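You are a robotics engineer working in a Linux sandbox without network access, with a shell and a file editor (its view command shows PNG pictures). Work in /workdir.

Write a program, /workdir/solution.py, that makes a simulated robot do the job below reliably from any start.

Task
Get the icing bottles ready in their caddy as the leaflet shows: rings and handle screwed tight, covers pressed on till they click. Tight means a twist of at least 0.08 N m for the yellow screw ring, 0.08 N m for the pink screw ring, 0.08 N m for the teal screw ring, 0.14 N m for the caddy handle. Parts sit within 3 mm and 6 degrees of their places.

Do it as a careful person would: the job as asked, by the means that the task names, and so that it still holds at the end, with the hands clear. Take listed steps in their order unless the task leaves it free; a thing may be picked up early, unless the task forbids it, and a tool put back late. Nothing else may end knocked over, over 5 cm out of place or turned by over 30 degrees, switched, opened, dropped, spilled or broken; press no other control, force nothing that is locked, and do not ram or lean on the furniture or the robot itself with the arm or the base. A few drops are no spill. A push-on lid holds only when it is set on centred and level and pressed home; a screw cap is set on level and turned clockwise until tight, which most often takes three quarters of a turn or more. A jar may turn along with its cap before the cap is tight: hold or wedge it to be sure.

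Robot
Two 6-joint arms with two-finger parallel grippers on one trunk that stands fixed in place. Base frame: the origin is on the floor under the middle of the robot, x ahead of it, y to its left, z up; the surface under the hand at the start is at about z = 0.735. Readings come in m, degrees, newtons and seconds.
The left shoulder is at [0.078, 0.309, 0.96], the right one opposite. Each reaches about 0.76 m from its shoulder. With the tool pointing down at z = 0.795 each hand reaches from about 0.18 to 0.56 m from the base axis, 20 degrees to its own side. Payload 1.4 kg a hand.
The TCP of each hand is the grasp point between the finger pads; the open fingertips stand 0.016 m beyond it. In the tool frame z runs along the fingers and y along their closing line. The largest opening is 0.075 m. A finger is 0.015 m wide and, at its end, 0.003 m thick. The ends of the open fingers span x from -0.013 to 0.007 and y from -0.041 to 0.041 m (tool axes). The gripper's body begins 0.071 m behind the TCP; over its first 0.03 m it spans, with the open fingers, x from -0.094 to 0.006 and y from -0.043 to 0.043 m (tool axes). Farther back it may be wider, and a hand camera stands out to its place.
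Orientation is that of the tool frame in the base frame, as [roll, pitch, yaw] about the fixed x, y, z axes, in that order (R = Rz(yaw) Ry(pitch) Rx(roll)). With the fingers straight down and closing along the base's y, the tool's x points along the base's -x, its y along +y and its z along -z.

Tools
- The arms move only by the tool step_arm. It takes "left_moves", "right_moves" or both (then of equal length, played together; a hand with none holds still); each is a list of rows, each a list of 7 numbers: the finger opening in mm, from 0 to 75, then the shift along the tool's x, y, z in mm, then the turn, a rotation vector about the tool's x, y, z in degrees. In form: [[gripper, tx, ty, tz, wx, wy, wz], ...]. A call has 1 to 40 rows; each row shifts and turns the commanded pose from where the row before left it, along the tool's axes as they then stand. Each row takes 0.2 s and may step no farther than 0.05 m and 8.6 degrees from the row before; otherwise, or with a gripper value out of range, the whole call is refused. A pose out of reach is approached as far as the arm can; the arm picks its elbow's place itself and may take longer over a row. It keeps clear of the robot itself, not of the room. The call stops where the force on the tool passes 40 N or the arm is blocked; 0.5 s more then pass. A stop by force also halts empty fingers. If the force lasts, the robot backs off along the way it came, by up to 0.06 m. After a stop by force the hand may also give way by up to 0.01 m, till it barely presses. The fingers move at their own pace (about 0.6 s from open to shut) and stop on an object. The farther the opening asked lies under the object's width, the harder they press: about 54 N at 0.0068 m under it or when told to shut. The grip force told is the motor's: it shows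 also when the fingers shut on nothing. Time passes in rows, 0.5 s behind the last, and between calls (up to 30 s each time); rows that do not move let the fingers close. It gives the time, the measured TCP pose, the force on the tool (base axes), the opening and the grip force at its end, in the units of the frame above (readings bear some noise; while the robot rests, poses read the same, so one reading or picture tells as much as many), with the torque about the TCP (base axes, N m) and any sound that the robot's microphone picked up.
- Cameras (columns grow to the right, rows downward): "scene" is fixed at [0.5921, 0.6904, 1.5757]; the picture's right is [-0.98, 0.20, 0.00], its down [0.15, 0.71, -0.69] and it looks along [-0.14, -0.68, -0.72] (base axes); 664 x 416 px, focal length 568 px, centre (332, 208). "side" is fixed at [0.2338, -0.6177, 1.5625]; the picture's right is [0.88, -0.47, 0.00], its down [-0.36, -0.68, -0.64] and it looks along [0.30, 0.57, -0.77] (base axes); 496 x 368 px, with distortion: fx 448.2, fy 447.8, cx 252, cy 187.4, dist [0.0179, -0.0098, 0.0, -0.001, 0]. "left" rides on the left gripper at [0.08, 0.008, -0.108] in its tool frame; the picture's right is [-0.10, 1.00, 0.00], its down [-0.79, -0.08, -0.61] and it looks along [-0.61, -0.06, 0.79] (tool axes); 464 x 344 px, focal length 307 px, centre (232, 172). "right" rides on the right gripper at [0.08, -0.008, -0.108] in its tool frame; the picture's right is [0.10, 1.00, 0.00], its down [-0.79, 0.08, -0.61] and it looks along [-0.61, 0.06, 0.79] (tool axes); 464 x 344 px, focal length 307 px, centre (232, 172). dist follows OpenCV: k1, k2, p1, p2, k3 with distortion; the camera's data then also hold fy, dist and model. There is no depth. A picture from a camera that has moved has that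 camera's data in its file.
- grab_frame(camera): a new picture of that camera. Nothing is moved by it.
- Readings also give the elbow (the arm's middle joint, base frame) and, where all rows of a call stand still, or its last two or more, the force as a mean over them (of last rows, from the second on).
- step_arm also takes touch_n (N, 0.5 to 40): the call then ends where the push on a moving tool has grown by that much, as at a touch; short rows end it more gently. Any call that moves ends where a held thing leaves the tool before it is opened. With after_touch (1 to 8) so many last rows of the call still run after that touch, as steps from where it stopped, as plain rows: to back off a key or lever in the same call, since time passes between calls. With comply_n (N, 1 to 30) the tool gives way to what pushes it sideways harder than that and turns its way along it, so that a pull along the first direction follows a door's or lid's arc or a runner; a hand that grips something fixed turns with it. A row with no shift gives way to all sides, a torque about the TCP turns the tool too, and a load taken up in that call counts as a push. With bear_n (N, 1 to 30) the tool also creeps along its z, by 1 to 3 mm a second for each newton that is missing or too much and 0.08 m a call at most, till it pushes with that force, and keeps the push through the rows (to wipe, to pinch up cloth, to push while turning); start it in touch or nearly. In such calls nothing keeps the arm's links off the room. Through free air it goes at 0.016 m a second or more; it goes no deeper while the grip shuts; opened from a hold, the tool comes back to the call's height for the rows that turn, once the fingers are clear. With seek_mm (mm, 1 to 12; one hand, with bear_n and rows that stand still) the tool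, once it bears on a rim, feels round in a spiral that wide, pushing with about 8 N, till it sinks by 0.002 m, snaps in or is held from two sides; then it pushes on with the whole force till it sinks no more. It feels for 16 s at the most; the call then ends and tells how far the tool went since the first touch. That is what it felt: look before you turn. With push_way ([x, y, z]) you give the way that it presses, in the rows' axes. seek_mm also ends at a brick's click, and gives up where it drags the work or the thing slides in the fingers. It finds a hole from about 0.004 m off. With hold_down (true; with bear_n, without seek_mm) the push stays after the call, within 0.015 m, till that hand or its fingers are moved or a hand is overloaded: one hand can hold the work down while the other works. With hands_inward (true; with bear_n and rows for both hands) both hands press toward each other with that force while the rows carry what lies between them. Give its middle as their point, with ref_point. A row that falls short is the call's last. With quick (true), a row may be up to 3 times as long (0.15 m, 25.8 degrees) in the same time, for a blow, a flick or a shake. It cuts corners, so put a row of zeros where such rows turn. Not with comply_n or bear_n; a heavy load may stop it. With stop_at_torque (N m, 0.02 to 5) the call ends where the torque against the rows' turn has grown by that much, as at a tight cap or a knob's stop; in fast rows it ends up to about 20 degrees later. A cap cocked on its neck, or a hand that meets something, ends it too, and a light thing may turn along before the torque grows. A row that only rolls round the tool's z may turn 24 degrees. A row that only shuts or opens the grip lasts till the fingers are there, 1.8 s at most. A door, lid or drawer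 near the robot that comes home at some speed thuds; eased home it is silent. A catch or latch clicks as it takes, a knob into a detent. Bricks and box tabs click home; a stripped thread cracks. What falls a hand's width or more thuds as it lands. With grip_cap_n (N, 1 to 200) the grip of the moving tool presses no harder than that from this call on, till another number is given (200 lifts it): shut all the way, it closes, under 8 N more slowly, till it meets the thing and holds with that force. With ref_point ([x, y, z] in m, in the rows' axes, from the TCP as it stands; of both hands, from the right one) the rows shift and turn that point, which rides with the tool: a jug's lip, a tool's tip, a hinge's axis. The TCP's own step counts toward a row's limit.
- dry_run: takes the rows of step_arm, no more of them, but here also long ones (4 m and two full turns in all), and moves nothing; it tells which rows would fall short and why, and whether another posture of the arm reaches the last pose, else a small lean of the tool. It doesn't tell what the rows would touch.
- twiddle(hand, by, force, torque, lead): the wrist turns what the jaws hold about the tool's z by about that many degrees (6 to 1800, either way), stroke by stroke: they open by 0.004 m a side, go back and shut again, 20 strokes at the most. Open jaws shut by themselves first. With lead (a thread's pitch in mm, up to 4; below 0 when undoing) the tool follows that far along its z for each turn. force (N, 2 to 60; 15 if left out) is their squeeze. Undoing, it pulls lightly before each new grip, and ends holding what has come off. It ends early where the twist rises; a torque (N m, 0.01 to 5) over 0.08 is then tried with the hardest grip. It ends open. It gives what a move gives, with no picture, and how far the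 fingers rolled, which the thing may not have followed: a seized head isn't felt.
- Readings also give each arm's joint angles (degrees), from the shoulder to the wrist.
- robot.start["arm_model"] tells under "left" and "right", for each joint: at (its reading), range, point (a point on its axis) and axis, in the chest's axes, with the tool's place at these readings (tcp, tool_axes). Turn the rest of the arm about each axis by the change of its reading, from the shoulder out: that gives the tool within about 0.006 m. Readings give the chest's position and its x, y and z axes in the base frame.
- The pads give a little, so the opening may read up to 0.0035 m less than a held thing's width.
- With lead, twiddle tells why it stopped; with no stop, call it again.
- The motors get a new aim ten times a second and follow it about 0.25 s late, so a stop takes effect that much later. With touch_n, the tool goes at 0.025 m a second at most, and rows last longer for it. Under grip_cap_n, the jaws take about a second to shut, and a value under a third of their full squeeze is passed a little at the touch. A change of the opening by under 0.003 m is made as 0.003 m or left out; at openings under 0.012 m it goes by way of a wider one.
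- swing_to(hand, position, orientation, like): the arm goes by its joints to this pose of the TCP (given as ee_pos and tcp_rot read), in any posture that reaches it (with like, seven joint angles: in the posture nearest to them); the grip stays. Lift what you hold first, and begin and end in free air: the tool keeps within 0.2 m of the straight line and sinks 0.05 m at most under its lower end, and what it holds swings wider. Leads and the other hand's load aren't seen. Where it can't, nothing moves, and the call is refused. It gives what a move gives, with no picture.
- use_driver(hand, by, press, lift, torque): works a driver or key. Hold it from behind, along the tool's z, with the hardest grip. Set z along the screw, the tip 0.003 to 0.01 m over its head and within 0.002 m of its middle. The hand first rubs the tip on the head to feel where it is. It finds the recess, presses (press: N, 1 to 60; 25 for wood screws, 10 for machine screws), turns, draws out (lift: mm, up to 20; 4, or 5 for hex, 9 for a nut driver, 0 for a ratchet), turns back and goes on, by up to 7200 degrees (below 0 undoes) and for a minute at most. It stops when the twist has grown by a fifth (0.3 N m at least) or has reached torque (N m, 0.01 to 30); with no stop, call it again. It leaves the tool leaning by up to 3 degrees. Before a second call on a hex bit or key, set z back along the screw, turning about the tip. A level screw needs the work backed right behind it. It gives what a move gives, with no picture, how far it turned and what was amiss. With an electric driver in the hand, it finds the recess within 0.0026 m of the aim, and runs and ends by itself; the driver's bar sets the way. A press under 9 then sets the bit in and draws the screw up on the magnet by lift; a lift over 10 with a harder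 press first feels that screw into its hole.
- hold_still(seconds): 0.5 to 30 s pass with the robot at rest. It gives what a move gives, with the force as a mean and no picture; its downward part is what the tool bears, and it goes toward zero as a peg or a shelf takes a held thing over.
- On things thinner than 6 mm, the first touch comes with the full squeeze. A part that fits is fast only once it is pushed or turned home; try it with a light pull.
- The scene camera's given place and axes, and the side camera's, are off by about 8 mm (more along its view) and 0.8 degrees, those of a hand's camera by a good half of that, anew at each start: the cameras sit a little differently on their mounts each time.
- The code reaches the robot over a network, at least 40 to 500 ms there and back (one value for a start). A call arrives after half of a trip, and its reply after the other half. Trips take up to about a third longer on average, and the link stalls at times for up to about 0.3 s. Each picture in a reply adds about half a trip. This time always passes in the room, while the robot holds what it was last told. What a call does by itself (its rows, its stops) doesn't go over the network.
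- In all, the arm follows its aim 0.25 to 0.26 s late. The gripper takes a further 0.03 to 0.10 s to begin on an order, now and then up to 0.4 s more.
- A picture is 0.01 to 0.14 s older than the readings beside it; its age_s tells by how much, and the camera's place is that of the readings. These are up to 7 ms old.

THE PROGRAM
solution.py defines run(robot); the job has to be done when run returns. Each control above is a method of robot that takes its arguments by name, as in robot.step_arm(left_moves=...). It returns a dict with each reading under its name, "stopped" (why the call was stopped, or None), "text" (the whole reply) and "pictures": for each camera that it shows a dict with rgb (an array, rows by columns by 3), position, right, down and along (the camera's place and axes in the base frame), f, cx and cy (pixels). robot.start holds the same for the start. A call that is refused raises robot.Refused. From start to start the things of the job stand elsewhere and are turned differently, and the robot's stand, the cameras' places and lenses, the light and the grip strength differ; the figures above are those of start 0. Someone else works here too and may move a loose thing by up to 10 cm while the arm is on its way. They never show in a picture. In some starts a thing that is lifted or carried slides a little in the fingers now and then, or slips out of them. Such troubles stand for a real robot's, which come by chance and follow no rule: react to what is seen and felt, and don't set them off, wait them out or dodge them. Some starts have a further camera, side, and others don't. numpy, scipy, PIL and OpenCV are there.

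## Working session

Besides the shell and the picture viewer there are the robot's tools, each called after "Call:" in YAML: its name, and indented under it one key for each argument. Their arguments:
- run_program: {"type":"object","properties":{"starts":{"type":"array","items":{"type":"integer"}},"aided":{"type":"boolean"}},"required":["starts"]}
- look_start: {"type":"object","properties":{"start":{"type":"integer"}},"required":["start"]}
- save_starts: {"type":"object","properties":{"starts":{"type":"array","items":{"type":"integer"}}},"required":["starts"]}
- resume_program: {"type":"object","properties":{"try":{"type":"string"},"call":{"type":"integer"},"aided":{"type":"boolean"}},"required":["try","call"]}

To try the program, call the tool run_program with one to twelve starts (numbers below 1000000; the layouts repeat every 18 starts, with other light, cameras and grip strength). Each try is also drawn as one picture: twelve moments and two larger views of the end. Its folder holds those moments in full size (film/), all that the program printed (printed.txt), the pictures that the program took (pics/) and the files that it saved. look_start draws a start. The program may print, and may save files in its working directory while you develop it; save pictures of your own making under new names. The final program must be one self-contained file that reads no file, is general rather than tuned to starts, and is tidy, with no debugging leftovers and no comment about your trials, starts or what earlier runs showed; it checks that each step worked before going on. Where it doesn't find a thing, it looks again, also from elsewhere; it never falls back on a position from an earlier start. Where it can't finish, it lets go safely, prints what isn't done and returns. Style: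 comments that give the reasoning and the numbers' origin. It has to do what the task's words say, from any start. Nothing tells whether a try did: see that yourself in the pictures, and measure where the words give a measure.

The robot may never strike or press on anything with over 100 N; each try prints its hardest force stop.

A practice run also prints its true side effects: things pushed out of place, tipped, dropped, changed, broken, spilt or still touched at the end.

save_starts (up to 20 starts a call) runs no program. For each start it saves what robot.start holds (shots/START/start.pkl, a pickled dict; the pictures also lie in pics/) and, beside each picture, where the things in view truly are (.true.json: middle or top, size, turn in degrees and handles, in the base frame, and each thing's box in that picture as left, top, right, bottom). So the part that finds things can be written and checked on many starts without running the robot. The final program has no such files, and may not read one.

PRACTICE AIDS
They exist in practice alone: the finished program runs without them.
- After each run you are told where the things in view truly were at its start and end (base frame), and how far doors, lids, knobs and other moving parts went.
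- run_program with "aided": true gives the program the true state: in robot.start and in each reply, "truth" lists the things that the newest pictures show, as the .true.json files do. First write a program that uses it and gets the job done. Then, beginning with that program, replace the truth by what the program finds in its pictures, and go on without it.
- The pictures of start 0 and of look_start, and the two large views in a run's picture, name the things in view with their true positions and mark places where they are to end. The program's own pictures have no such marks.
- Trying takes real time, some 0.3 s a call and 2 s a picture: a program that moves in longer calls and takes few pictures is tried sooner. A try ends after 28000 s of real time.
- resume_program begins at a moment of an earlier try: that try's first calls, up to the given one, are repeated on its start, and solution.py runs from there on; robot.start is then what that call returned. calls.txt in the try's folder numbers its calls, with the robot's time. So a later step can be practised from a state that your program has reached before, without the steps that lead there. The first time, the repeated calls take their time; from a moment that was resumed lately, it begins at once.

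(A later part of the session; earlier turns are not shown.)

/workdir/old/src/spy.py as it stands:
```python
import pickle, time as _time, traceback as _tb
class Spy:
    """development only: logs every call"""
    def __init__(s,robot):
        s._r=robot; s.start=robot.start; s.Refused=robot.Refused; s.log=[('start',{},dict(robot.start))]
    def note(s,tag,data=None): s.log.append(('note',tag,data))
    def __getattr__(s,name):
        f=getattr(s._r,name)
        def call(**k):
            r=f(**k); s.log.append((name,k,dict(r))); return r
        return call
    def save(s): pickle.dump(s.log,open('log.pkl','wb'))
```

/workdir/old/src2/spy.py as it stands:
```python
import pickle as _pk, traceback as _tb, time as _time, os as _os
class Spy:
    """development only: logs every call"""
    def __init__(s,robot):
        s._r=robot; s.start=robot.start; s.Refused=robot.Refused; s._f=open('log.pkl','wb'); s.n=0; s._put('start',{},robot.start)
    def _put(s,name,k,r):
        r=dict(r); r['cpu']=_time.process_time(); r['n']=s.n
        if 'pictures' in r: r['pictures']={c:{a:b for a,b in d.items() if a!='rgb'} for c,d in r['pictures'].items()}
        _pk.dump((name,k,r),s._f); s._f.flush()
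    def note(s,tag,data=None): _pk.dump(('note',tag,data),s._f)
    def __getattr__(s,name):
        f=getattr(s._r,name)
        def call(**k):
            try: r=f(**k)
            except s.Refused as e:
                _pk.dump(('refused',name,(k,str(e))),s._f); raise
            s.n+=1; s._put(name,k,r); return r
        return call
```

```bash
cd /workdir; cat src/e_parts.py src/f_find.py src/g_survey.py
```

```text
# ---------------------------------------------------------------- the parts

# Sizes (mm) come from outlines fitted to close pictures. Each part's z runs along its axis, from the face it sits on.
# The leaflet's view from above gives the pockets' colours, with the brush's hole toward -y.
POCKETS = {"pink": (0, 52), "yellow": (-45.03, -26), "teal": (45.03, -26)}
BRUSH_HOLE = (0, -68)
CADDY_TOP = 27.4


def shape_of(kind, colour):
    if kind == "caddy":
        return ([Piece(lathe([(94, 0), (94, CADDY_TOP)], 72), "brown"),
                 Piece(lathe([(6.4, CADDY_TOP - 0.3)], 20, BRUSH_HOLE), "dark", UP),
                 Piece(lathe([(3.7, CADDY_TOP), (3.7, 39.4), (2, 42)], 12), "any")]
                + [Piece(octagons([(22.8, 3.3, CADDY_TOP - 0.3)], at), "any", UP) for at in POCKETS.values()])
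    if kind == "bottle":
        return [Piece(octagons([(21, 4.5, 0), (22, 4.5, 1), (22, 4.5, 73), (15, 3, 82)]), colour),
                Piece(lathe([(11.7, 81), (11.7, 93.5)], 24), "white"), Piece(lathe([(7.35, 92.5), (6.5, 102)], 20), "any")]
    if kind == "nozzle":
        return [Piece(lathe([(10.85, 0), (10.85, 0.8)], 24), "any"), Piece(lathe([(9.1, 0.3), (8.9, 13.8), (2.3, 34)], 24), "any")]
    if kind == "ring":
        return [Piece(lathe([(16.2, 0), (16.2, 15.5), (15.6, 16)], 28), colour), Piece(lathe([(9.45, 16)], 20), "any", UP),
                Piece(lathe([(13, 0)], 20), "any", -UP)]
    if kind == "cover":
        return [Piece(lathe([(12.15, 0), (12.15, 13.6), (8.6, 29.4), (6.5, 31)], 24), "white"), Piece(lathe([(10, 0)], 20), "dark", -UP)]
    if kind == "handle":
        return [Piece(lathe([(7.9, 0), (7.9, 15.8), (5.87, 18.5)], 16), "any"), Piece(lathe([(5.87, 5), (5.87, 150)], 16), "any"),
                Piece(lathe([(10.3, 136.6), (14.6, 141.4), (14.6, 156), (8.8, 163)], 20), "brown")]
    return [Piece(lathe([(5.55, 0), (5.55, 66.7)], 16), "blue"), Piece(lathe([(5.35, 66), (5.35, 85.9)], 16), "any"),
            Piece(lathe([(4.4, 85), (5.3, 94), (1.6, 107)], 16), "any")]


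def lying(height, tilt):
    return shift(0, 0, height * MM) @ turn(Y, tilt * DEG)


# The ways each kind can rest on the table, the usual one first, with the turn about the vertical after which it looks the same.
STANDING = np.eye(4)
RESTS = {
    "caddy": [(STANDING, 360)],
    "bottle": [(STANDING, 90), (lying(22, 90), 360)],
    "nozzle": [(STANDING, 0), (lying(10.7, 98.5), 360)],
    "ring": [(STANDING, 0), (lying(16, 180), 0), (lying(16.2, 90), 360)],
    "cover": [(lying(12.06, 97), 360), (STANDING, 0)],
    "handle": [(lying(7.9, 87.3), 360)],
    "brush": [(shift(0, 0, 5 * MM), 0), (lying(5.5, 90), 360)],
}


def marks_of(kind, colour):
    """Points on a part and what a picture shows there. The first group's patch of colour is what betrays the part."""
    marks = {
        "caddy": [("brown", lathe([(88, CADDY_TOP), (88, 4)], 10)), ("edge", lathe([(6.4, CADDY_TOP)], 6, BRUSH_HOLE)),
                  ("edge", [(x + a, y + b, CADDY_TOP) for x, y in POCKETS.values() for s in (-22.8, 22.8) for t in (-14, 0, 14)
                            for a, b in ((s, t), (t, s))])],
        "bottle": [(colour, octagons([(19.5, 4, 3), (19.5, 4, 70)])), ("white", lathe([(9, 90)], 4))],
        "nozzle": [("grey", lathe([(10, 0.8)], 10)), ("spot", [(0, 0, 33.5)])],
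        "ring": [(colour, lathe([(14, 2), (14, 14)], 8))],
        "cover": [("white", lathe([(9.8, 4), (9.8, 13), (6, 28)], 6))],
        "handle": [("brown", lathe([(11.5, 143), (11.5, 157)], 6)), ("grey", lathe([(3, z) for z in range(4, 135, 16)], 2))],
        "brush": [("blue", lathe([(3, 36), (3, 50), (3, 63)], 4)), ("grey", lathe([(2, 75), (2, 95)], 3))],
    }[kind]
    return [(look, np.array(points, float) * MM) for look, points in marks]


# What each kind weighs (N), from how far it pulls the arm down.
WEIGHTS = {"bottle": 1.0, "handle": 0.8}


class Part(Frame):
    """One thing of the job. Its parent is a spot on the table, the tool that holds it or the part it sits on."""

    def __init__(self, kind, colour=None):
        super().__init__(np.eye(4), None, shape_of(kind, colour))
        self.kind, self.colour, self.marks = kind, colour, marks_of(kind, colour)
        self.name, self.weight, self.rest = f"{colour} {kind}" if colour else kind, WEIGHTS.get(kind, 0), None
        # Each solid piece as a cylinder about the axis: its lower end, upper end and radius.
        self.spans = np.array([(piece.corners[:, Z].min(), piece.corners[:, Z].max(), norm(piece.corners[:, :2]).max())
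                               for piece in self.shape if piece.planes is not None])
        self.length, self.width = self.spans[:, 1].max(), 2 * self.spans[:, 2].max()
        self.balls = np.array([(0, 0, z, radius) for low, high, radius in self.spans
                               for z in np.linspace(low, high, 2 * math.ceil((high - low) / radius / 2) + 1)[1::2]])

    @property
    def middle(self):
        return apply(self.T, UP * self.length / 2)

    @property
    def posts(self):
        T, posts = self.T, []
        for low, high, radius in self.spans:
            a, b = apply(T, UP * low), apply(T, UP * high)
            inset = (b - a) * min(0.5, radius / (high - low) / 2)
            posts.append((*(a + inset)[:2], *(b - inset)[:2], radius, max(a[Z], b[Z]) + radius * norm(T[:2, Z])))
        return posts

    def attach(self, parent, local, mm=0, deg=0):
        self.parent, self.local, self.rest, self.shape = parent, local, None, shape_of(self.kind, self.colour)
        self.expect(mm, deg)

    def lay(self, spot, rest, mm=4.0):
        """Let it rest at a spot on the table, where fits may slide it and, unless it is round, turn it."""
        local, period = RESTS[self.kind][rest]
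        self.attach(Frame(spot, mm=(mm, mm, 0.3), deg=(0, 0, 2 * mm * (period > 0))), local)
        self.rest = rest
        if self.kind == "brush" and rest == 0:
            # The brush's stand hides its lowest 31 mm.
            self.shape.append(Piece(lathe([(18, -5), (18, 31)], 8), None))
        return self


# ---------------------------------------------------------------- finding parts in pictures

WORK_AREA = np.array([(0.12, -0.62), (0.86, 0.62)])


def shows(pic, look, uv):
    return pick(pic.map(look), uv) / 255 * ((uv > 0) & (uv < pic.size - 1)).all(-1)


def marks_seen(pic, part, poses):
    """For each of many poses, 0 to 1: how well the picture bears out the part's marks."""
    return np.mean([shows(pic, look, pic.project(apply(poses, points))[0]).mean(1) for look, points in part.marks], 0)


def patches(pic, part, rest):
    """Places on the table where a patch in the picture has the colour and about the size of the part."""
    look, points = part.marks[0]
    points = apply(RESTS[part.kind][rest][0], points)
    size = norm(points[:, None] - points).max()
    mask = cv2.morphologyEx((pic.map(look) > 128).astype(np.uint8), cv2.MORPH_CLOSE, np.ones((3, 3)))
    _, _, stats, centres = cv2.connectedComponentsWithStats(mask)
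    places = pic.on_level(centres, TABLE_Z + points[:, Z].mean())
    depth = pic.project(places)[1]
    span = stats[:, 2:4].max(1) * depth / pic.f / size
    good = ((stats[:, 4] >= 5) & (depth < 0.65) & (span > 0.35) & (span < 2.2)
            & (places[:, :2] > WORK_AREA[0]).all(1) & (places[:, :2] < WORK_AREA[1]).all(1))
    return places[good][in_sight(pic, places[good], pic.hiders)]


def guesses(pictures, part, rest, place):
    """The few spots near a place where the part's marks fit best, each turned in a clearly different way."""
    local, period = RESTS[part.kind][rest]
    points = apply(local, part.marks[0][1])
    centre = points.mean(0)
    far = max(norm((apply(local, marks) - centre)[:, :2]).max() for _, marks in part.marks)
    steps = np.linspace(-1, 1, 11) * (0.006 + 0.15 * norm(points - centre).max())
    x, y, yaw = grid(place[X] + steps, place[Y] + steps, np.arange(0, period * DEG + 1e-6, min(15 * DEG, 0.005 / far)))
    spots = shift(x, y, TABLE_Z) @ turn(Z, yaw) @ shift(*-centre[:2])
    score = np.mean([marks_seen(pic, part, spots @ local) for pic in pictures], 0)
    enough, period = max(0.35, score.max() - 0.12), max(period, 1) * DEG
    for _ in range(4):
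        best = score.argmax()
        if score[best] >= enough:
            yield spots[best]
        score = score * (np.abs(wrap(yaw - yaw[best], period)) > period / 9)


def proof(pic, part, support, others):
    """0 to 1: how well a picture agrees with the part's outline and colours, and shows the table round it."""
    P, N, _ = outline(pic, part, others)
    if len(P) < 16:
        return 0.0
    uv, depth = pic.project(apply(part.T, P))
    beyond = uv + N * np.maximum(4, 4 * MM * pic.f / depth)[:, None]
    bare = in_sight(pic, pic.on_level(beyond, TABLE_Z), [part] + list(others) + pic.hiders)
    ground = shows(pic, "table", beyond) + (part.kind == "brush") * shows(pic, "brown", beyond)
    around = (ground[bare].sum() + 1) / (bare.sum() + 2)
    return (support.mean() * marks_seen(pic, part, part.T[None])[0]) ** 0.5 * around


def candidates(pictures, kind, colour, others, rests=(0,)):
    """Every distinct thing in the pictures that might be such a part, as (proof, part), the best first."""
    found, probe = [], Part(kind, colour)
    for rest in rests:
        seen = [(pic, place) for pic in pictures for place in patches(pic, probe, rest)
                if not any(covers(other, place) for other in others)]
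        seen.sort(key=lambda entry: norm(entry[0].eye - entry[1]))
        while seen:
            same = [norm(place - seen[0][1]) < 0.012 + 0.1 * probe.width for _, place in seen]
            group = [entry for entry, near in zip(seen, same) if near][:3]
            seen = [entry for entry, near in zip(seen, same) if not near]
            for spot in guesses([pic for pic, _ in group], probe, rest, np.mean([place for _, place in group], 0)):
                part = Part(kind, colour).lay(spot, rest)
                fit([(pic, part) for pic, _ in group], others, (6, 3))
                views = [pic for pic in pictures if in_sight(pic, apply(part.T, part.marks[0][1]), pic.hiders).mean() > 0.5]
                pairs = [(pic, part) for pic in sorted(views, key=lambda pic: norm(pic.eye - part.middle))[:4]]
                proofs = [proof(pic, part, support, others) for (pic, _), support in zip(pairs, fit(pairs, others, (3,)))]
                found.append((np.mean(sorted(proofs)[-2:] or 0), part))
    distinct = []
    for score, part in sorted(found, key=lambda entry: -entry[0]):
        if all(norm(part.middle - old.middle) > 0.018 for _, old in distinct):
            distinct.append((score, part))
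    return distinct


def covers(part, place):
    """Whether a place lies within the part's footprint."""
    return gap_to_posts(np.array([[place[X], place[Y], TABLE_Z, 0]]), part.posts) < 0


# ---------------------------------------------------------------- getting to know the robot and the table

# How far the joints' zeros differ from their readings (deg), judged from fits at many starts of the robot.
JOINT_ERRORS = np.radians([0.6, 0.5, 0.9, 1.8, 1.5, 2.5])
KIT = ([("bottle", colour, 1) for colour in POCKETS] + [("brush", None, 1), ("handle", None, 1)]
       + [("ring", colour, 1) for colour in POCKETS] + [("cover", None, 3), ("nozzle", None, 3)])
# The least proof that counts as having found a part. Right finds mostly score twice this.
ENOUGH = {"caddy": 0.3, "bottle": 0.2, "brush": 0.17, "handle": 0.25, "ring": 0.33, "cover": 0.33, "nozzle": 0.3}
CELL = 4 * MM


def cells_in(low, high, spacing):
    return np.column_stack(grid(np.arange(low[X], high[X], spacing), np.arange(low[Y], high[Y], spacing), TABLE_Z))


def in_order(arm, postures):
    """The postures, each time the one nearest to where the arm is."""
    postures = list(postures)
    while postures:
        yield postures.pop(int(np.argmin([np.abs(q - arm.q).max() for q in postures])))


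def covering_views(room, cells, count, used=()):
    """For each arm, postures whose pictures together show the cells well, each from several places and none as in used."""
    x, y, z, heading, lean = grid(np.arange(0.2, 0.6, 0.05), np.arange(-0.5, 0.51, 0.06), (0.95, 0.99, 1.04),
                                  np.arange(-75, 76, 25) * DEG, np.arange(-40, 21, 15) * DEG)
    options, cameras = [], []
    for arm in room.arms:
        q = arm.chain.ik(shift(x, y, z) @ leaning(heading, lean))
        q = q[joint_room(q) > 5 * DEG]
        q = q[room.clearance(arm, q) > room.margin]
        options += [(arm, posture) for posture in q]
        cameras.append(arm.chain.fk(q) @ arm.camera.local)
    cameras = np.vstack(cameras)
    eyes, Q = cameras[:, :3, 3], apply(inv(cameras), cells)
    u, v = np.moveaxis(Q[..., :2] / np.maximum(Q[..., 2:], MM) * 307, -1, 0)
    # Shut fingers hide a wedge that begins 40 pixels above the picture's middle.
    worth = (np.abs(u) < 210) & (np.abs(v) < 150) & (np.abs(u) > 0.66 * (v + 65))
    worth = worth * ramp(-norm(Q), -0.55, -0.3) * ramp((eyes[:, Z:] - TABLE_Z) / norm(Q), 0.4, 0.7)
    need, fresh, chosen = np.ones(len(cells)), np.ones(len(eyes)), []
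    for eye in used:
        fresh *= 0.5 + 0.5 * ramp(norm(eyes - eye), 0.02, 0.08)
    for _ in range(count):
        best = (worth @ need ** 2 * fresh).argmax()
        need *= 1 - 0.5 * worth[best]
        fresh *= 0.4 + 0.6 * ramp(norm(eyes - eyes[best]), 0.02, 0.1)
        chosen.append(options[best])
    return {arm: [q for owner, q in chosen if owner is arm] for arm in room.arms}


def look_over(room, cells, count, used=(), finger_pictures=None):
    """Pictures that show the cells. With finger_pictures, a few with the fingers apart are added to that list."""
    pictures = []
    for arm, postures in covering_views(room, cells, count, used).items():
        openings = [] if finger_pictures is None else [60 * MM, 12 * MM, 28 * MM, 44 * MM, FULL_OPENING]
        for q in in_order(arm, postures):
            room.travel(arm, q)
            if openings:
                arm.set_fingers(openings.pop())
                finger_pictures.append((arm.snap(), arm.tool))
            if arm.opening > 0:
                arm.set_fingers(0)
            pictures.append(arm.snap())
    return pictures


def look_round(room, arm, target):
    """Seven pictures of a place from postures that differ as much as they can in every joint."""
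    q, eyes = room.views(arm, target, 100, np.arange(0.24, 0.45, 0.03))
    distance = norm(eyes - target)
    zenith = np.arccos((eyes - target)[:, Z] / distance)
    chosen = []
    for _ in range(7):
        novelty = np.min([np.abs(q - old).sum(1) for old in chosen], 0) if chosen else -2 * zenith
        chosen.append(q[(3 * distance - 0.7 * novelty + 4 * np.maximum(zenith - 55 * DEG, 0)).argmin()])
    pictures = []
    for posture in in_order(arm, chosen):
        room.travel(arm, posture)
        pictures.append(arm.snap())
    return pictures


def caddy_in(pictures):
    """The caddy as the one picture that shows it best has it, or None."""
    found = [entry for pic in pictures for entry in candidates([pic], "caddy", None, [])[:1]]
    score, caddy = max(found, key=lambda entry: entry[0], default=(0, None))
    return caddy if score > ENOUGH["caddy"] else None


def adjust(room, pairs, others, reaches):
    """Fit the arms' and cameras' errors together with the parts' places."""
    for arm in room.arms:
        arm.chain.sigma = JOINT_ERRORS
        arm.camera.expect(2, 0.4)
    support = fit(pairs + room.finger_pairs, others, reaches)
    for arm in room.arms:
        arm.chain.sigma = np.zeros(6)
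        arm.camera.expect()
    return support[:len(pairs)]


def calibrate(room, pictures):
    """Find the caddy, and from it how each arm's joints are off. Returns the caddy and its pictures."""
    for _ in range(3):
        caddy = caddy_in(pictures[::-1][:30])
        target = caddy.middle if caddy else np.array([0.5, 0, TABLE_Z])
        views = [pic for arm in room.arms for pic in look_round(room, arm, target)]
        caddy, pictures = caddy_in(views), pictures + views
        if caddy:
            caddy.parent.expect((30, 30, 0.3), (0, 0, 8))
            support = adjust(room, [(pic, caddy) for pic in views], (), (40, 30, 20, 14, 10, 6, 6, 3, 2))
            if np.median([s.mean() if len(s) else 0 for s in support]) > 0.3:
                caddy.parent.expect((4, 4, 0.3), (0, 0, 3))
                return caddy, views
    raise Trouble("the caddy was not found")


def best_views(pictures, part, others, count):
    seen = [pic for pic in pictures if in_sight(pic, part.middle[None], pic.hiders + [p for p in others if p is not part])[0]]
    return sorted(seen, key=lambda pic: norm(pic.eye - part.middle))[:count]


def find_kit(pictures, caddy):
    """The parts that the pictures show, and the names of those they don't."""
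    parts, missing = [caddy], []
    for kind, colour, count in KIT:
        # Things of another kit lie farther off, so of two likely finds the one nearer to the caddy is preferred.
        found = [(score - max(0, norm(part.middle - caddy.middle) - 0.42), part)
                 for score, part in candidates(pictures, kind, colour, parts)]
        found = [part for score, part in sorted(found, key=lambda entry: -entry[0]) if score > ENOUGH[kind]][:count]
        parts += found
        missing += [Part(kind, colour).name] * (count - len(found))
    return parts, missing


def map_table(room, pictures):
    """Note where the table is free, and put posts where something stands that is no part of the job."""
    cells = cells_in(*WORK_AREA, CELL)
    shape = len(set(cells[:, X])), len(set(cells[:, Y]))
    bare = np.zeros(len(cells))
    for pic in pictures:
        uv, depth = pic.project(cells)
        bare = np.maximum(bare, shows(pic, "table", uv) * (depth > 0.1) * (depth < 0.7))
    posts = [post for part in room.parts if part.kind != "brush" for post in part.posts]
    under_parts = gap_to_posts(np.column_stack([cells, 0 * bare])[:, None], posts) < 10 * MM
    free = cv2.morphologyEx(((bare > 0.6) | under_parts).reshape(shape).astype(np.uint8), cv2.MORPH_CLOSE, np.ones((3, 3)))
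    _, labels, stats, _ = cv2.connectedComponentsWithStats(cv2.morphologyEx(free, cv2.MORPH_OPEN, np.ones((5, 5))))
    free = (labels == 1 + stats[1:, 4].argmax()).astype(np.uint8)
    room.free_table = CELL * cv2.distanceTransform(np.pad(free, 1), cv2.DIST_L2, 5)[1:-1, 1:-1]
    table = cv2.fillConvexPoly(0 * free, cv2.convexHull(cv2.findNonZero(np.uint8(room.free_table > 0.025))), 1)
    clutter = cv2.morphologyEx(cv2.dilate(table, np.ones((5, 5))) * (1 - free), cv2.MORPH_OPEN, np.ones((3, 3)))
    room.fixtures = []
    for contour in cv2.findContours(clutter, cv2.RETR_EXTERNAL, cv2.CHAIN_APPROX_SIMPLE)[0]:
        corners = WORK_AREA[0] + CELL * cv2.boxPoints(cv2.minAreaRect(contour))[:, ::-1]
        short, long = sorted(corners[[1, 3]] - corners[0], key=norm)
        middle, half = corners.mean(0), (long - unit(long) * norm(short) * 0.8) / 2
        # The leaflets lie behind the far wall. Of the rest the brush's stand is the tallest near the parts, at 36 mm.
        if middle[X] < 0.72:
            room.fixtures.append((*(middle - half), *(middle + half), norm(short) / 2 + CELL / 2, TABLE_Z + 0.038))


def survey(room):
    """Calibrate, find every part and map the table."""
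    for arm in room.arms:
        arm.swing(arm.read)
    cells, room.finger_pairs = cells_in((0.2, -0.5), (0.79, 0.51), 0.03), []
    pictures = look_over(room, cells, 18, finger_pictures=room.finger_pairs)
    for arm in room.arms:
        own = [pic for pic in pictures if pic.frame.frame is arm.camera]
        arm.gain = white_balance(own)
        for pic in own:
            pic.gain = np.float32(arm.gain)
    fit(room.finger_pairs, reaches=(30, 20, 12, 8, 5, 3, 2))
    caddy, views = calibrate(room, pictures)
    pictures += views
    for attempt in range(3):
        if attempt:
            pictures += look_over(room, cells, 10, [pic.eye for pic in pictures])
        with held_fast(pic.frame.parent for pic in pictures):
            room.parts, missing = find_kit(pictures, caddy)
        if not missing:
            break
    pairs = [(pic, part) for part in room.parts for pic in best_views(pictures, part, room.parts, 14 if part is caddy else 5)]
    adjust(room, pairs, room.parts, (4, 3, 2))
    map_table(room, pictures)
    room.margin = 25 * MM
    return missing
```

```bash
cd /workdir; cat src/h_plan.py src/i_work.py src/exp6.py src/spy.py
```

```text
# ---------------------------------------------------------------- choosing how to hold a part

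# The point between the pads (mm, tool axes) that is put on a part's axis: well inside the pads for a bottle, and
# 7 to 9 mm above the lowest corner of the fingers for things that are taken close over the table.
DEEP, SHALLOW, TIP = (-4, 0, 2), (0.5, 0, 9), (2, 0, 13)
# Grips across each kind: how far along its axis, the part's width there (mm) and the point of the pads.
GRIPS = {
    "bottle": [(62, 44, DEEP)],
    "nozzle": [(11.5, 17.9, SHALLOW), (7, 18.1, TIP)],
    "ring": [(11.5, 32.4, SHALLOW), (4.5, 32.4, SHALLOW), (8, 32.4, TIP)],
    "cover": [(11.5, 24.3, SHALLOW), (5, 24.3, TIP), (17, 23.3, TIP)],
    "handle": [(149, 29.2, SHALLOW)],
    "brush": [(56, 11.1, SHALLOW), (78, 10.7, SHALLOW), (58, 11.1, TIP)],
}
# The rests in which a part may be put down on its way, to be taken anew.
WAY_RESTS = {"bottle": (0,), "nozzle": (0,), "ring": (0, 2), "cover": (0, 1), "handle": (0,), "brush": (1,)}
FINGER_GAP = 7 * MM
# Costs are about 1 for an easy pose and 4 for a tight one; putting a part down on the way costs this much more.
DETOUR = 2.5


class Holds:
    """Poses of the tool relative to a part, up to a turn about the part's axis, with the part's width between the pads."""

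    def __init__(self, part, actual=None):
        holds = [(shift(0, 0, along * MM) @ leaning(0, lean), width * MM, pad)
                 for along, width, pad in GRIPS[part.kind] for lean in np.arange(-180, 180, 4) * DEG]
        if part.kind == "cover":
            # Held by its ends, a cover can be taken with the hand leaning across it.
            holds.append((shift(0, 0, part.length / 2) @ turn(X, math.pi / 2), part.length, TIP))
        holds = [(pose @ shift(*np.multiply(pad, -MM)), width, 2.0 * (pad == TIP)) for pose, width, pad in holds]
        holds = [hold for hold in holds if gap_between(carried(hold[0], BODY_BALLS), part.balls) > 3 * MM]
        holds += [(inv(actual.in_hand), actual.width, 0)] if actual else []
        self.poses, self.width, self.cost = (np.array(column) for column in zip(*holds))
        self.spins = np.arange(0, 360, 90 if part.kind == "bottle" else 10) * DEG


def pose_costs(arm, tools, widths, posts, lift):
    """How awkward each tool pose is, with the fingers open round a part; infinite if it can't be had or lifted from."""
    q = arm.chain.ik(tools)
    cost, room = np.full(len(q), np.inf), joint_room(q)
    rows = room > 2 * DEG
    room[rows] = np.minimum(room[rows], joint_room(arm.chain.ik(shift(0, 0, lift) @ tools[rows])) + DEG)
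    for width in set(widths):
        rows = np.nonzero((room > 2 * DEG) & (widths == width))[0]
        bulk, fingers = arm_balls(arm.chain, q[rows]), carried(tools[rows], finger_balls(width + 2 * FINGER_GAP))
        above = (height(bulk) > 2 * MM) & (height(fingers) > 0.5 * MM)
        rows, bulk, fingers = rows[above], bulk[above], fingers[above]
        gap = np.minimum(gap_to_posts(np.concatenate([bulk, fingers], 1), posts), height(bulk) + 2 * MM)
        lean = np.arccos(-tools[rows, Z, Z])
        cost[rows] = (np.where(gap > 2.5 * MM, 5 / (1 + (gap / (6 * MM)) ** 2), np.inf) + 3 / (1 + (room[rows] / (5 * DEG)) ** 2)
                      + (lean / (45 * DEG)) ** 2 + 8 * tools[rows, Z, Y] ** 2)
    return cost


class Grips:
    """Every way in which either arm can hold a part at each of some spots. local is the part's pose at a spot."""

    def __init__(self, room, holds, spots, local, posts, lift, allowed=True):
        tools = local @ turn(Z, holds.spins) @ holds.poses[:, None]
        self.hold, spin = np.nonzero((np.abs(tools[..., Z, Y]) < 0.36) & (tools[..., Z, Z] < 0.1) & np.reshape(allowed, (-1, 1)))
        self.tools = spots[:, None] @ tools[self.hold, spin]
        self.spin, self.holds = holds.spins[spin], holds
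        self.cost = self.costs_with(room, posts, lift, self.tools)

    def costs_with(self, room, posts, lift, tools):
        widths = np.tile(self.holds.width[self.hold], len(tools))
        cost = [pose_costs(arm, tools.reshape(-1, 4, 4), widths, posts, lift) for arm in room.arms]
        return np.reshape(cost, (2,) + tools.shape[:2]) + self.holds.cost[self.hold] / 2

    def by_hold(self):
        """The least cost for each arm, spot and hold."""
        return np.stack([self.cost[..., self.hold == k].min(-1, initial=np.inf) for k in range(len(self.holds.width))], -1)

    def best(self, arm, hold, spot_costs=0):
        """The cost and the tool pose of the best way for one arm and hold, counting a further cost for each spot."""
        cost = np.where(self.hold == hold, self.cost[arm] + np.reshape(spot_costs, (-1, 1)), np.inf)
        return (cost.min(), self.tools[np.unravel_index(cost.argmin(), cost.shape)]) if cost.size else (np.inf, None)


def free_spots(room, part, rest):
    """Spots in the open, within easy reach, for a part in one of its rests."""
    local, period = RESTS[part.kind][rest]
    cells = cells_in((0.27, -0.36), (0.63, 0.37), 0.03)
    gap = gap_to_posts(np.column_stack([cells, np.full(len(cells), 0.03)])[:, None], room.posts([part]))
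    cells = cells[np.argsort(-gap + 0.02 * norm(cells[:, :2] - (0.42, 0)))[:140]]
    which, yaw = grid(np.arange(len(cells)), np.arange(0, max(period, 1), 15 if period < 360 else 20) * DEG)
    grip = apply(local, UP * GRIPS[part.kind][0][0] * MM)
    spots = shift(*cells[which].T) @ turn(Z, yaw) @ shift(*-grip[:2])
    balls = carried(spots @ local, part.balls)
    i, j = np.moveaxis(np.clip((balls[..., :2] - WORK_AREA[0]) / CELL, 0, np.array(room.free_table.shape) - 1).astype(int), -1, 0)
    good = (room.free_table[i, j] > balls[..., 3] + 0.02).all(1) & (gap_to_posts(balls, room.posts([part])) > 0.02)
    # Of many spots a spread-out few will do.
    kept = np.unique(which[good])
    return spots[good & np.isin(which, kept[::math.ceil(len(kept) / 30) or 1])]


class Plan:
    """The cheapest way from where a part is to its seat, if need be by way of places on the table.

    For a part that lies free it gives the arm, the tool's pose and the width to grip; for a held part the tool's pose
    at which to let go, and whether that is at the seat (rest is None) or on the table.
    """

    def __init__(self, room, part, seat):
        holder = next((arm for arm in room.arms if arm.load is part), None)
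        holds = Holds(part, holder)
        final = seat.grips(room, holds)
        onward = final.by_hold()[:, 0]
        if holder:
            start = np.full(onward.shape, np.inf)
            start[room.arms.index(holder), -1] = 0
        else:
            pull = 0.04 if part.kind == "brush" else 0.015
            here = Grips(room, holds, np.eye(4)[None], part.T, room.posts([part]), pull)
            start = here.by_hold()[:, 0]
        ends = [(final, 0, None)]
        if (start + onward).min() > DETOUR + 2.5:
            stops = {rest: Grips(room, holds, free_spots(room, part, rest), RESTS[part.kind][rest][0], room.posts([part]), 0.015)
                     for rest in WAY_RESTS[part.kind]}
            costs = {rest: stop.by_hold() for rest, stop in stops.items()}
            for _ in range(3):
                values = {rest: (cost + onward[:, None]).min((0, 2)) + DETOUR for rest, cost in costs.items()}
                for rest, cost in costs.items():
                    onward = np.minimum(onward, (cost + values[rest][:, None]).min(1, initial=np.inf))
            ends += [(stops[rest], values[rest], rest) for rest in stops]
        self.cost = (start + onward).min()
        if np.isinf(self.cost):
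            raise Trouble(f"no way was found to take the {part.name} to its place")
        index, hold = np.unravel_index((start + onward).argmin(), start.shape)
        self.arm, self.width = room.arms[index], holds.width[hold]
        (_, self.tool), self.rest = min(((grips.best(index, hold, value), rest) for grips, value, rest in ends), key=lambda end: end[0][0])
        self.then = self.tool @ inv(holds.poses[hold])
        if not holder:
            self.tool = here.best(index, hold)[1]


class Seat(Frame):
    """Where a part belongs, on the caddy or on a bottle. It is lowered into it from depth above."""

    def __init__(self, part, parent, at, depth, stack=(), stroke=0):
        super().__init__(shift(*np.multiply(at, MM)), parent)
        self.part, self.depth, self.stack, self.stroke = part, depth * MM, list(stack), stroke * DEG

    def grips(self, room, holds):
        """The fingers have to stay above the part's foot, and a hand near level can't be lined up by its wrist."""
        fingers = carried(holds.poses, finger_balls(0.02))
        upright = (-holds.poses[:, Z, Z] > (-0.1 if self.part.kind == "handle" else 0.4)) & (np.abs(holds.poses[:, Z, Y]) < 0.2)
        allowed = upright & ((fingers[..., Z] - fingers[..., 3]).min(1) > 0.5 * MM)
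        posts, lift = room.posts([self.part] + self.stack), self.depth + 0.01
        grips = Grips(room, holds, self.T[None], np.eye(4), posts, lift, allowed)
        if self.stroke:
            # What is screwed on gets its first turn in the same grip, so that the thread has it when the fingers open.
            for angle in (self.stroke / 2, self.stroke):
                turned = self.T @ turn(Z, -angle) @ inv(self.T) @ grips.tools
                grips.cost = np.maximum(grips.cost, grips.costs_with(room, posts, 0, turned))
        return grips


POCKET_FLOOR = 6.0


def seats_in_order(parts):
    """The leaflet's steps: bottles, nozzles, rings, covers, handle, brush. Nozzles and covers fit any bottle."""
    kinds = {kind: [part for part in parts if part.kind == kind] for kind in RESTS}
    caddy, bottles = kinds["caddy"][0], {part.colour: part for part in kinds["bottle"]}
    # The far bottle is served first, while nothing yet stands on those before it.
    colours = sorted(bottles, key=lambda colour: -apply(caddy.T, np.r_[POCKETS[colour], 0] * MM)[X])
    seats = [Seat(bottles[c], caddy, (*POCKETS[c], POCKET_FLOOR), CADDY_TOP - POCKET_FLOOR) for c in colours]
    nozzles, rings = dict(zip(colours, kinds["nozzle"])), {part.colour: part for part in kinds["ring"]}
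    seats += [Seat(nozzles[c], bottles[c], (0, 0, 93.5), 8.5, [bottles[c]]) for c in colours]
    seats += [Seat(rings[c], bottles[c], (0, 0, 81), 46.5, [bottles[c], nozzles[c]], 50) for c in colours]
    seats += [Seat(cover, bottles[c], (0, 0, 97), 30.5, [bottles[c], nozzles[c], rings[c]]) for c, cover in zip(colours, kinds["cover"])]
    seats.append(Seat(kinds["handle"][0], caddy, (0, 0, CADDY_TOP), 42 - CADDY_TOP, stroke=50))
    return seats + [Seat(kinds["brush"][0], caddy, (*BRUSH_HOLE, POCKET_FLOOR), CADDY_TOP - POCKET_FLOOR)]


# ---------------------------------------------------------------- handling parts

SQUEEZE = {"bottle": 25, "nozzle": 15, "ring": 12, "cover": 30, "handle": 50, "brush": 20}


def examine(room, pictures, parts, reaches=(12, 8, 5, 3, 2)):
    """Fit parts to pictures. Returns for each how well its outline is borne out, 0 to 1."""
    pairs = [(pic, part) for part in parts for pic in pictures]
    support = fit(pairs, room.parts + [arm.tool for arm in room.arms], reaches)
    say_fit(room, pairs, support)
    points = np.reshape([(s.sum(), len(s)) for s in support], (len(parts), -1, 2)).sum(1)
    return dict(zip(parts, points[:, 0] / (points[:, 1] + 5)))


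def watch(room, arm, target, postures):
    """Bring the other hand's camera to where it sees a point from the side, clear of the arm in the given postures."""
    other = room.other(arm)
    other.opening = FULL_OPENING
    q, eyes = room.views(other, target, 120, np.arange(0.18, 0.5, 0.03))
    distance, way = norm(eyes - target), unit(eyes - target)
    line = np.concatenate([target + way[:, None] * np.arange(0.035, 0.2, 0.012)[:, None], np.zeros((len(q), 14, 1))], 2)
    hand = np.vstack([arm_balls(arm.chain, arm.q), carried(arm.T, finger_balls(arm.width))])
    free = np.minimum(gap_to_posts(line, room.posts()), gap_between(line, hand))
    own = unit(apply(arm.T, arm.camera.local[:3, 3]) - target)
    cost = (distance / 0.1 + 3 * (way @ own) ** 2 + 6 * (way[:, Z] - 0.4) ** 2 + 4 * ramp(-free, -0.02, 0.005)
            + 0.4 * np.abs(q - other.q).max(1))
    busy = bulk_of(arm, postures).reshape(-1, 4)
    for k in np.argsort(cost)[:400]:
        if (norm(bulk_of(other, q[k])[:, None, :3] - busy[:, :3]) - bulk_of(other, q[k])[:, 3:] - busy[:, 3]).min() > 0.03:
            legs = room.route(other, q[k])
            if room.apart(other, np.vstack(legs)):
                room.follow(other, legs)
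                say('  watch d %.2f angle %.0f elev %.0f free %.0f cost %.1f' % (distance[k], np.arccos(way[k] @ own) / DEG, np.arcsin(way[k, Z]) / DEG, free[k] / MM, cost[k]))
                return
    raise Trouble("the other hand found no place to watch from")


def above(arm, T, rise):
    return raised(arm.chain, arm.chain.ik(T), T[Z, 3] + rise)


def rise(arm, distance, **options):
    path = raised(arm.chain, arm.q, arm.T[Z, 3] + distance)
    return len(path) > 1 and arm.drive(paced(arm.chain, path, 0.5), **options)


def grasp(arm, part, hold, width, squeeze):
    """Shut the fingers on a part that was aimed at with the tool at hold in the part's frame."""
    arm.set_fingers(0, grip_cap_n=squeeze)
    say('  grasp width %.1f of %.1f force %.1f' % (arm.width / MM, width / MM, arm.reply[arm.hand + '_grip_force']), 'off', step_of(inv(arm.T) @ part.T @ hold) / U6)
    if abs(arm.width - width + MM) > 3.5 * MM:
        return False
    # The pads centre the part and square it up; it keeps only its offset in their plane.
    pads = shift(*np.multiply(SHALLOW, MM))
    offset = step_of(inv(arm.T @ pads) @ part.T @ hold @ pads) * (1, 0, 1, 0, 1, 0)
    part.attach(Frame(pads @ nudge(offset), arm.tool, mm=(2.5, 0.3, 2.5), deg=(0.7, 4, 0.7)), inv(hold @ pads))
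    arm.load = part
    return True


def pick_up(room, part, plan):
    arm, hold = plan.arm, inv(part.T) @ plan.tool
    say('pick', part.name, arm.hand, 'lean %.0f cost %.1f rest %s' % (np.arccos(-plan.tool[Z, Z]) / DEG, plan.cost, plan.rest))
    arm.opening = plan.width + 2 * FINGER_GAP
    top = max(post[5] for post in part.posts)
    path = above(arm, plan.tool, top - plan.tool[Z, 3] + 0.03)
    room.make_way(arm, path)
    room.travel(arm, path[-1])
    part.parent.expect((2, 2, 0.3), part.parent.sigma[3:] / DEG)
    if examine(room, [arm.snap()], [part])[part] < 0.2:
        raise Trouble(f"the {part.name} is not where it was")
    goal, pad = part.T @ hold, np.multiply(SHALLOW, MM)
    arm.go(shift(0, 0, 8 * MM) @ goal, 0.4, learn=True)
    say('  near', step_of(goal @ inv(arm.T))[3:] / DEG, (goal - arm.T)[:3, 3] / MM)
    examine(room, [arm.snap()], [part], (6, 4, 2))
    goal = part.T @ hold
    arm.line_up(goal, pad, MM)
    arm.drop(goal, pad)
    say('  at', (goal - arm.T)[:3, 3] / MM, arm.force)
    if not grasp(arm, part, hold, plan.width, SQUEEZE[part.kind]):
        arm.set_fingers(plan.width + 2 * FINGER_GAP)
        rise(arm, 0.05)
        raise Trouble(f"the fingers missed the {part.name}")
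    rise(arm, 0.05)
    say('  lifted width %.1f' % (arm.width / MM), arm.force)


def let_go(arm, parent, local):
    part, arm.load = arm.load, None
    part.attach(parent, local)
    arm.set_fingers(min(FULL_OPENING, arm.width + 2 * FINGER_GAP))
    rise(arm, max(post[5] for post in part.posts) - arm.T[Z, 3] + 0.035)


def put_down(room, arm, plan):
    part, pad = arm.load, np.multiply(SHALLOW, MM)
    room.travel(arm, above(arm, plan.tool, 0.012)[-1])
    arm.drop(shift(0, 0, -1.5 * MM) @ plan.tool, pad)
    say('  put down', (plan.tool - arm.T)[:3, 3] / MM, arm.force)
    local = RESTS[part.kind][plan.rest][0]
    spot = plan.then @ inv(local)
    spot = shift(*(part.T - plan.then)[:2, 3]) @ shift(*spot[:2, 3], TABLE_Z) @ turn(Z, bearing(plan.then[:3, Z if local[X, Z] > 0.5 else X]))
    let_go(arm, Frame(spot), local)
    part.lay(spot, plan.rest)
    examine(room, [arm.snap()], [part])


def bring_over(room, arm, seat, plan):
    """Carry the held part to just above its seat and, seen from two sides, set it straight. Returns its pose when seated."""
    part = arm.load
    seated = seat.T @ turn(Z, bearing((inv(seat.T) @ plan.then)[:3, X]))
    seated = Frame(inv(seat.T) @ seated, seat)
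    path = above(arm, plan.tool, seat.depth + 0.014)
    room.make_way(arm, path)
    room.travel(arm, path[-1])
    watch(room, arm, apply(seat.T, UP * (seat.depth + 0.012)), np.vstack([path[::3], above(arm, plan.tool, seat.depth + 0.05)[-1:]]))
    caddy = room.parts[0]
    for gap in (7 * MM, 6 * MM, None):
        caddy.parent.expect((1, 1, 0.2), (0, 0, 0.6))
        part.parent.expect((2.5, 0.3, 2.5), (0.7, 4, 0.7))
        support = examine(room, [each.snap() for each in room.arms], [part, caddy] + seat.stack)
        say('  over', step_of(inv(seated.T) @ part.T) / U6, 'grip', part.parent.offset() / U6)
        if support[part] < 0.2:
            raise Trouble(f"the {part.name} is not seen in the fingers")
        off = step_of(inv(seated.T) @ part.T)
        if gap is None or norm(off[:2]) < 3 * MM and 3 * MM < off[Z] - seat.depth < 10 * MM and norm(off[3:5]) < 1.2 * DEG:
            return seated
        arm.go(shift(0, 0, seat.depth + gap) @ seated.T @ inv(arm.in_hand), 0.3, learn=True)


def lower_into(room, arm, seat, seated):
    part = arm.load
    goal, foot = seated.T @ inv(arm.in_hand), arm.in_hand[:3, 3]
    ok = arm.line_up(shift(0, 0, seat.depth - MM) @ goal, foot, 0.25 * MM)
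    say('  lined up', ok, step_of(inv(seated.T) @ part.T) / U6)
    arm.drop(shift(0, 0, seat.depth - 6 * MM) @ goal, foot)
    say('  dropped', step_of(inv(seated.T) @ part.T) / U6, arm.force)
    examine(room, [each.snap() for each in room.arms], [part, room.parts[0]] + seat.stack, (4, 2))
    say('  seen', step_of(inv(seated.T) @ part.T) / U6)
    if (part.T - seated.T)[Z, 3] > seat.depth - 2.5 * MM:
        return False
    goal = seated.T @ inv(arm.in_hand)
    arm.go(goal, 0.1)
    say('  lowered', step_of(inv(seated.T) @ part.T) / U6, arm.force)
    arm.go(shift(0, 0, -3 * MM) @ goal, 0.1, bear=3)
    say('  pressed', step_of(inv(seated.T) @ part.T) / U6, arm.force)
    examine(room, [each.snap() for each in room.arms], [part, room.parts[0]] + seat.stack, (6, 4, 2))
    say('  seen', step_of(inv(seated.T) @ part.T) / U6)
    return True


def fetch(room, seat):
    """Take a part, by way of the table if need be, until it is held in a way that suits its seat."""
    for _ in range(4):
        plan = Plan(room, seat.part, seat)
        pick_up(room, seat.part, plan)
        plan = Plan(room, seat.part, seat)
        if plan.rest is None:
            return plan
        put_down(room, plan.arm, plan)
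    raise Trouble(f"the {seat.part.name} could not be turned into a fitting grip")


def stroke_log(room,arm,seat,part,steps,step,bear):
    robot=arm.robot; T0=arm.T; axis=shift(*part.T[:3,3]); tools=[]
    for k in range(1,steps+1):
        G=[shift(0,0,arm.T[2,3]-T0[2,3])@axis@turn(Z,-step*DEG*(k-1+f))@inv(axis)@T0 for f in (0,.25,.5,.75,1)]
        q=arm.joints_for(np.array(G))
        if joint_room(q).min()<1.5*DEG or gap_to_posts(arm_balls(arm.chain,q),room.posts([part]+seat.stack)).min()<3*MM or not room.apart(arm,q): break
        arm.drive(paced(arm.chain,q,0.5),bear=bear); e=step_of(G[-1]@inv(arm.T))[3:]/DEG
        robot.grab_frame(camera=room.other(arm).hand)
        say('   turn %d'%(k*step),'lag',e,(G[-1]-arm.T)[:3,3]/MM,'z %.1f'%((arm.T[2,3]-TABLE_Z)/MM),'F',arm.force,'M %.2f'%arm.reply[arm.hand+'_wrist_torque'][2],'w %.1f'%(arm.width/MM),tstr(robot,part),'| caddy',tstr(robot,room.parts[0]),[l for l in arm.reply['text'].split('\n') if 'sound' in l or 'hear' in l],arm.reply['stopped'])
        tools.append(k*step)
    return T0,axis,(tools or [0])[-1]
def main(robot,room=None,first=0):
    if room is None:
        room=Room(robot); say('missing',survey(room)); room.seats=seats_in_order(room.parts)
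    for i,seat in list(enumerate(room.seats))[first:7]:
        dump(room,'ck%02d_%d.pkl'%(i,robot.n)); say('== step',i,'t %.0f'%robot.last['time_s'],'call',robot.n)
        part=seat.part; plan=fetch(room,seat); arm=plan.arm
        for attempt in range(3):
            seated=bring_over(room,arm,seat,plan)
            if lower_into(room,arm,seat,seated): break
            rise(arm,0.012)
        else: raise Trouble('no entry')
        if part.kind=='ring':
            dump(room,'ring_%d.pkl'%robot.n); total=0
            for s in range(7):
                T0,axis,done=stroke_log(room,arm,seat,part,7,15,3); total+=done; say('  stroke',s,total)
                w=arm.width; arm.load=None; P=part.T; part.attach(None,P); arm.set_fingers(w+0.012)
                G=[shift(0,0,arm.T[2,3]-T0[2,3])@axis@turn(Z,-a*DEG)@inv(axis)@T0 for a in np.linspace(done,0,20)]
                arm.drive(paced(arm.chain,arm.joints_for(np.array(G)),0.6),learn=True); say('  back',(G[-1]-arm.T)[:3,3]/MM)
                part.attach(None,axis@turn(Z,done*DEG)@inv(axis)@P)
                grasp(arm,part,inv(part.T)@G[-1],0.0324,12)
                if total>520: break
        let_go(arm,seated,np.eye(4)); part.expect(2,(3,3,3*(part.kind=='bottle')))
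        examine(room,[a.snap() for a in room.arms],[part,room.parts[0]]+seat.stack); say('  final',part.offset()/U6)
        part.local=np.eye(4); part.expect(*{'bottle':((0.6,0.6,0.5),(0.7,0.7,1.5))}.get(part.kind,(0.5,(1,1,0))))
def run(robot):
    try: main(Spy(robot))
    except Exception as e: say(_tb.format_exc()); print(repr(e))
import pickle as _pk, traceback as _tb, time as _time, os as _os, sys as _sys, types as _ty
class Spy:
    """development only: logs every call"""
    def __init__(s,robot):
        s._r=robot; s.start=robot.start; s.Refused=robot.Refused; s._f=open('log.pkl','wb'); s.n=0; s.last=robot.start; s.truth=robot.start.get('truth'); s._put('start',{},robot.start)
    def _put(s,name,k,r):
        r=dict(r); r['cpu']=_time.process_time(); r['n']=s.n
        if 'time_s' in r: s.last=r
        if r.get('truth') and name=='grab_frame': s.truth=r['truth']
        if 'pictures' in r: r['pictures']={c:{a:b for a,b in d.items() if a!='rgb'} for c,d in r['pictures'].items()}
        _pk.dump((name,k,r),s._f); s._f.flush()
    def note(s,tag,data=None): _pk.dump(('note',tag,data),s._f)
    def __getattr__(s,name):
        f=getattr(s._r,name)
        def call(**k):
            try: r=f(**k)
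            except s.Refused as e:
                _pk.dump(('refused',name,(k,str(e))),s._f); raise
            s.n+=1; s._put(name,k,r); return r
        return call
class _P(_pk.Pickler):
    def persistent_id(s,o):
        if isinstance(o,type) and globals().get(o.__name__) is o: return o.__name__
        if type(o).__name__ in('Spy','Fake','Replay'): return 'robot'
    def reducer_override(s,o):
        if type(o).__name__=='Picture': return (_blank,(type(o),),dict(o.__dict__,maps={}))
        if globals().get(type(o).__name__) is type(o): return (_blank,(type(o),),o.__dict__)
        return NotImplemented
import copyreg as _cr
def _blank(c): return object.__new__(c)
class _P(_P):
    def persistent_id(s,o): return '_blank' if o is _blank else super().persistent_id(o)
def dump(o,f): _P(open(f,'wb')).dump(o)
def undump(f,robot=None):
    class U(_pk.Unpickler):
        def persistent_load(s,p): return robot if p=='robot' else globals()[p]
    return U(open(f,'rb')).load()
_log=[None]
def say(*a):
    if _log[0] is None: _log[0]=open('say.txt','w')
    print(*a,file=_log[0],flush=True)
U6=np.repeat([MM,DEG],3); np.set_printoptions(precision=1,suppress=True,linewidth=200,floatmode='fixed')
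_NAMES={'bottle caddy':'caddy','piping nozzle':'nozzle','nozzle cover':'cover','caddy handle':'handle','nozzle brush':'brush'}
def tname(t): return _NAMES.get(t['name'],t['name'].replace(' icing','').replace(' screw',''))
def true_of(robot,part,fresh=False):
    T=[t for t in (robot.last.get('truth') if fresh else robot.truth) or [] if tname(t)==part.name]
    return min(T,key=lambda t:norm(part.middle-t['centre'])) if T else None
def tstr(robot,part,fresh=False):
    t=true_of(robot,part,fresh)
    return '-' if t is None else '%s y%d t%d foot %.0f'%((part.middle-t['centre'])/MM,t['yaw'],t['tilt'],(t['foot_top_z'][0]-TABLE_Z)/MM)
_nfit=[0]
def say_fit(room,pairs,support):
    robot=room.arms[0].robot; pics=list(dict.fromkeys(p for p,_ in pairs)); parts=list(dict.fromkeys(b for _,b in pairs))
    say('   fit@%d'%robot.n,' '.join('%s %s'%(b.kind[:3],'/'.join('%.2f(%d)'%(s.mean() if len(s) else 0,len(s)) for (p,c),s in zip(pairs,support) if c is b)) for b in parts),'fix',*[p.frame.parent.local[:3,3]/MM for p in pics],'| err',tstr(robot,parts[0]))
    _os.makedirs('fits',exist_ok=True)
    for k,pic in enumerate(pics):
        im=cv2.resize(pic.rgb,None,fx=2,fy=2,interpolation=cv2.INTER_CUBIC)
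        for b in parts:
            P=outline(pic,b,room.parts+[a.tool for a in room.arms],3)[0]
            for p in pic.project(apply(b.T,P))[0]: cv2.circle(im,(int((p[0]*2+.5)*16),int((p[1]*2+.5)*16)),12,(255,0,0),-1,cv2.LINE_AA,4)
        cv2.imwrite('fits/%04d_%d.jpg'%(robot.n,k),im[::-1,::-1,::-1])
```

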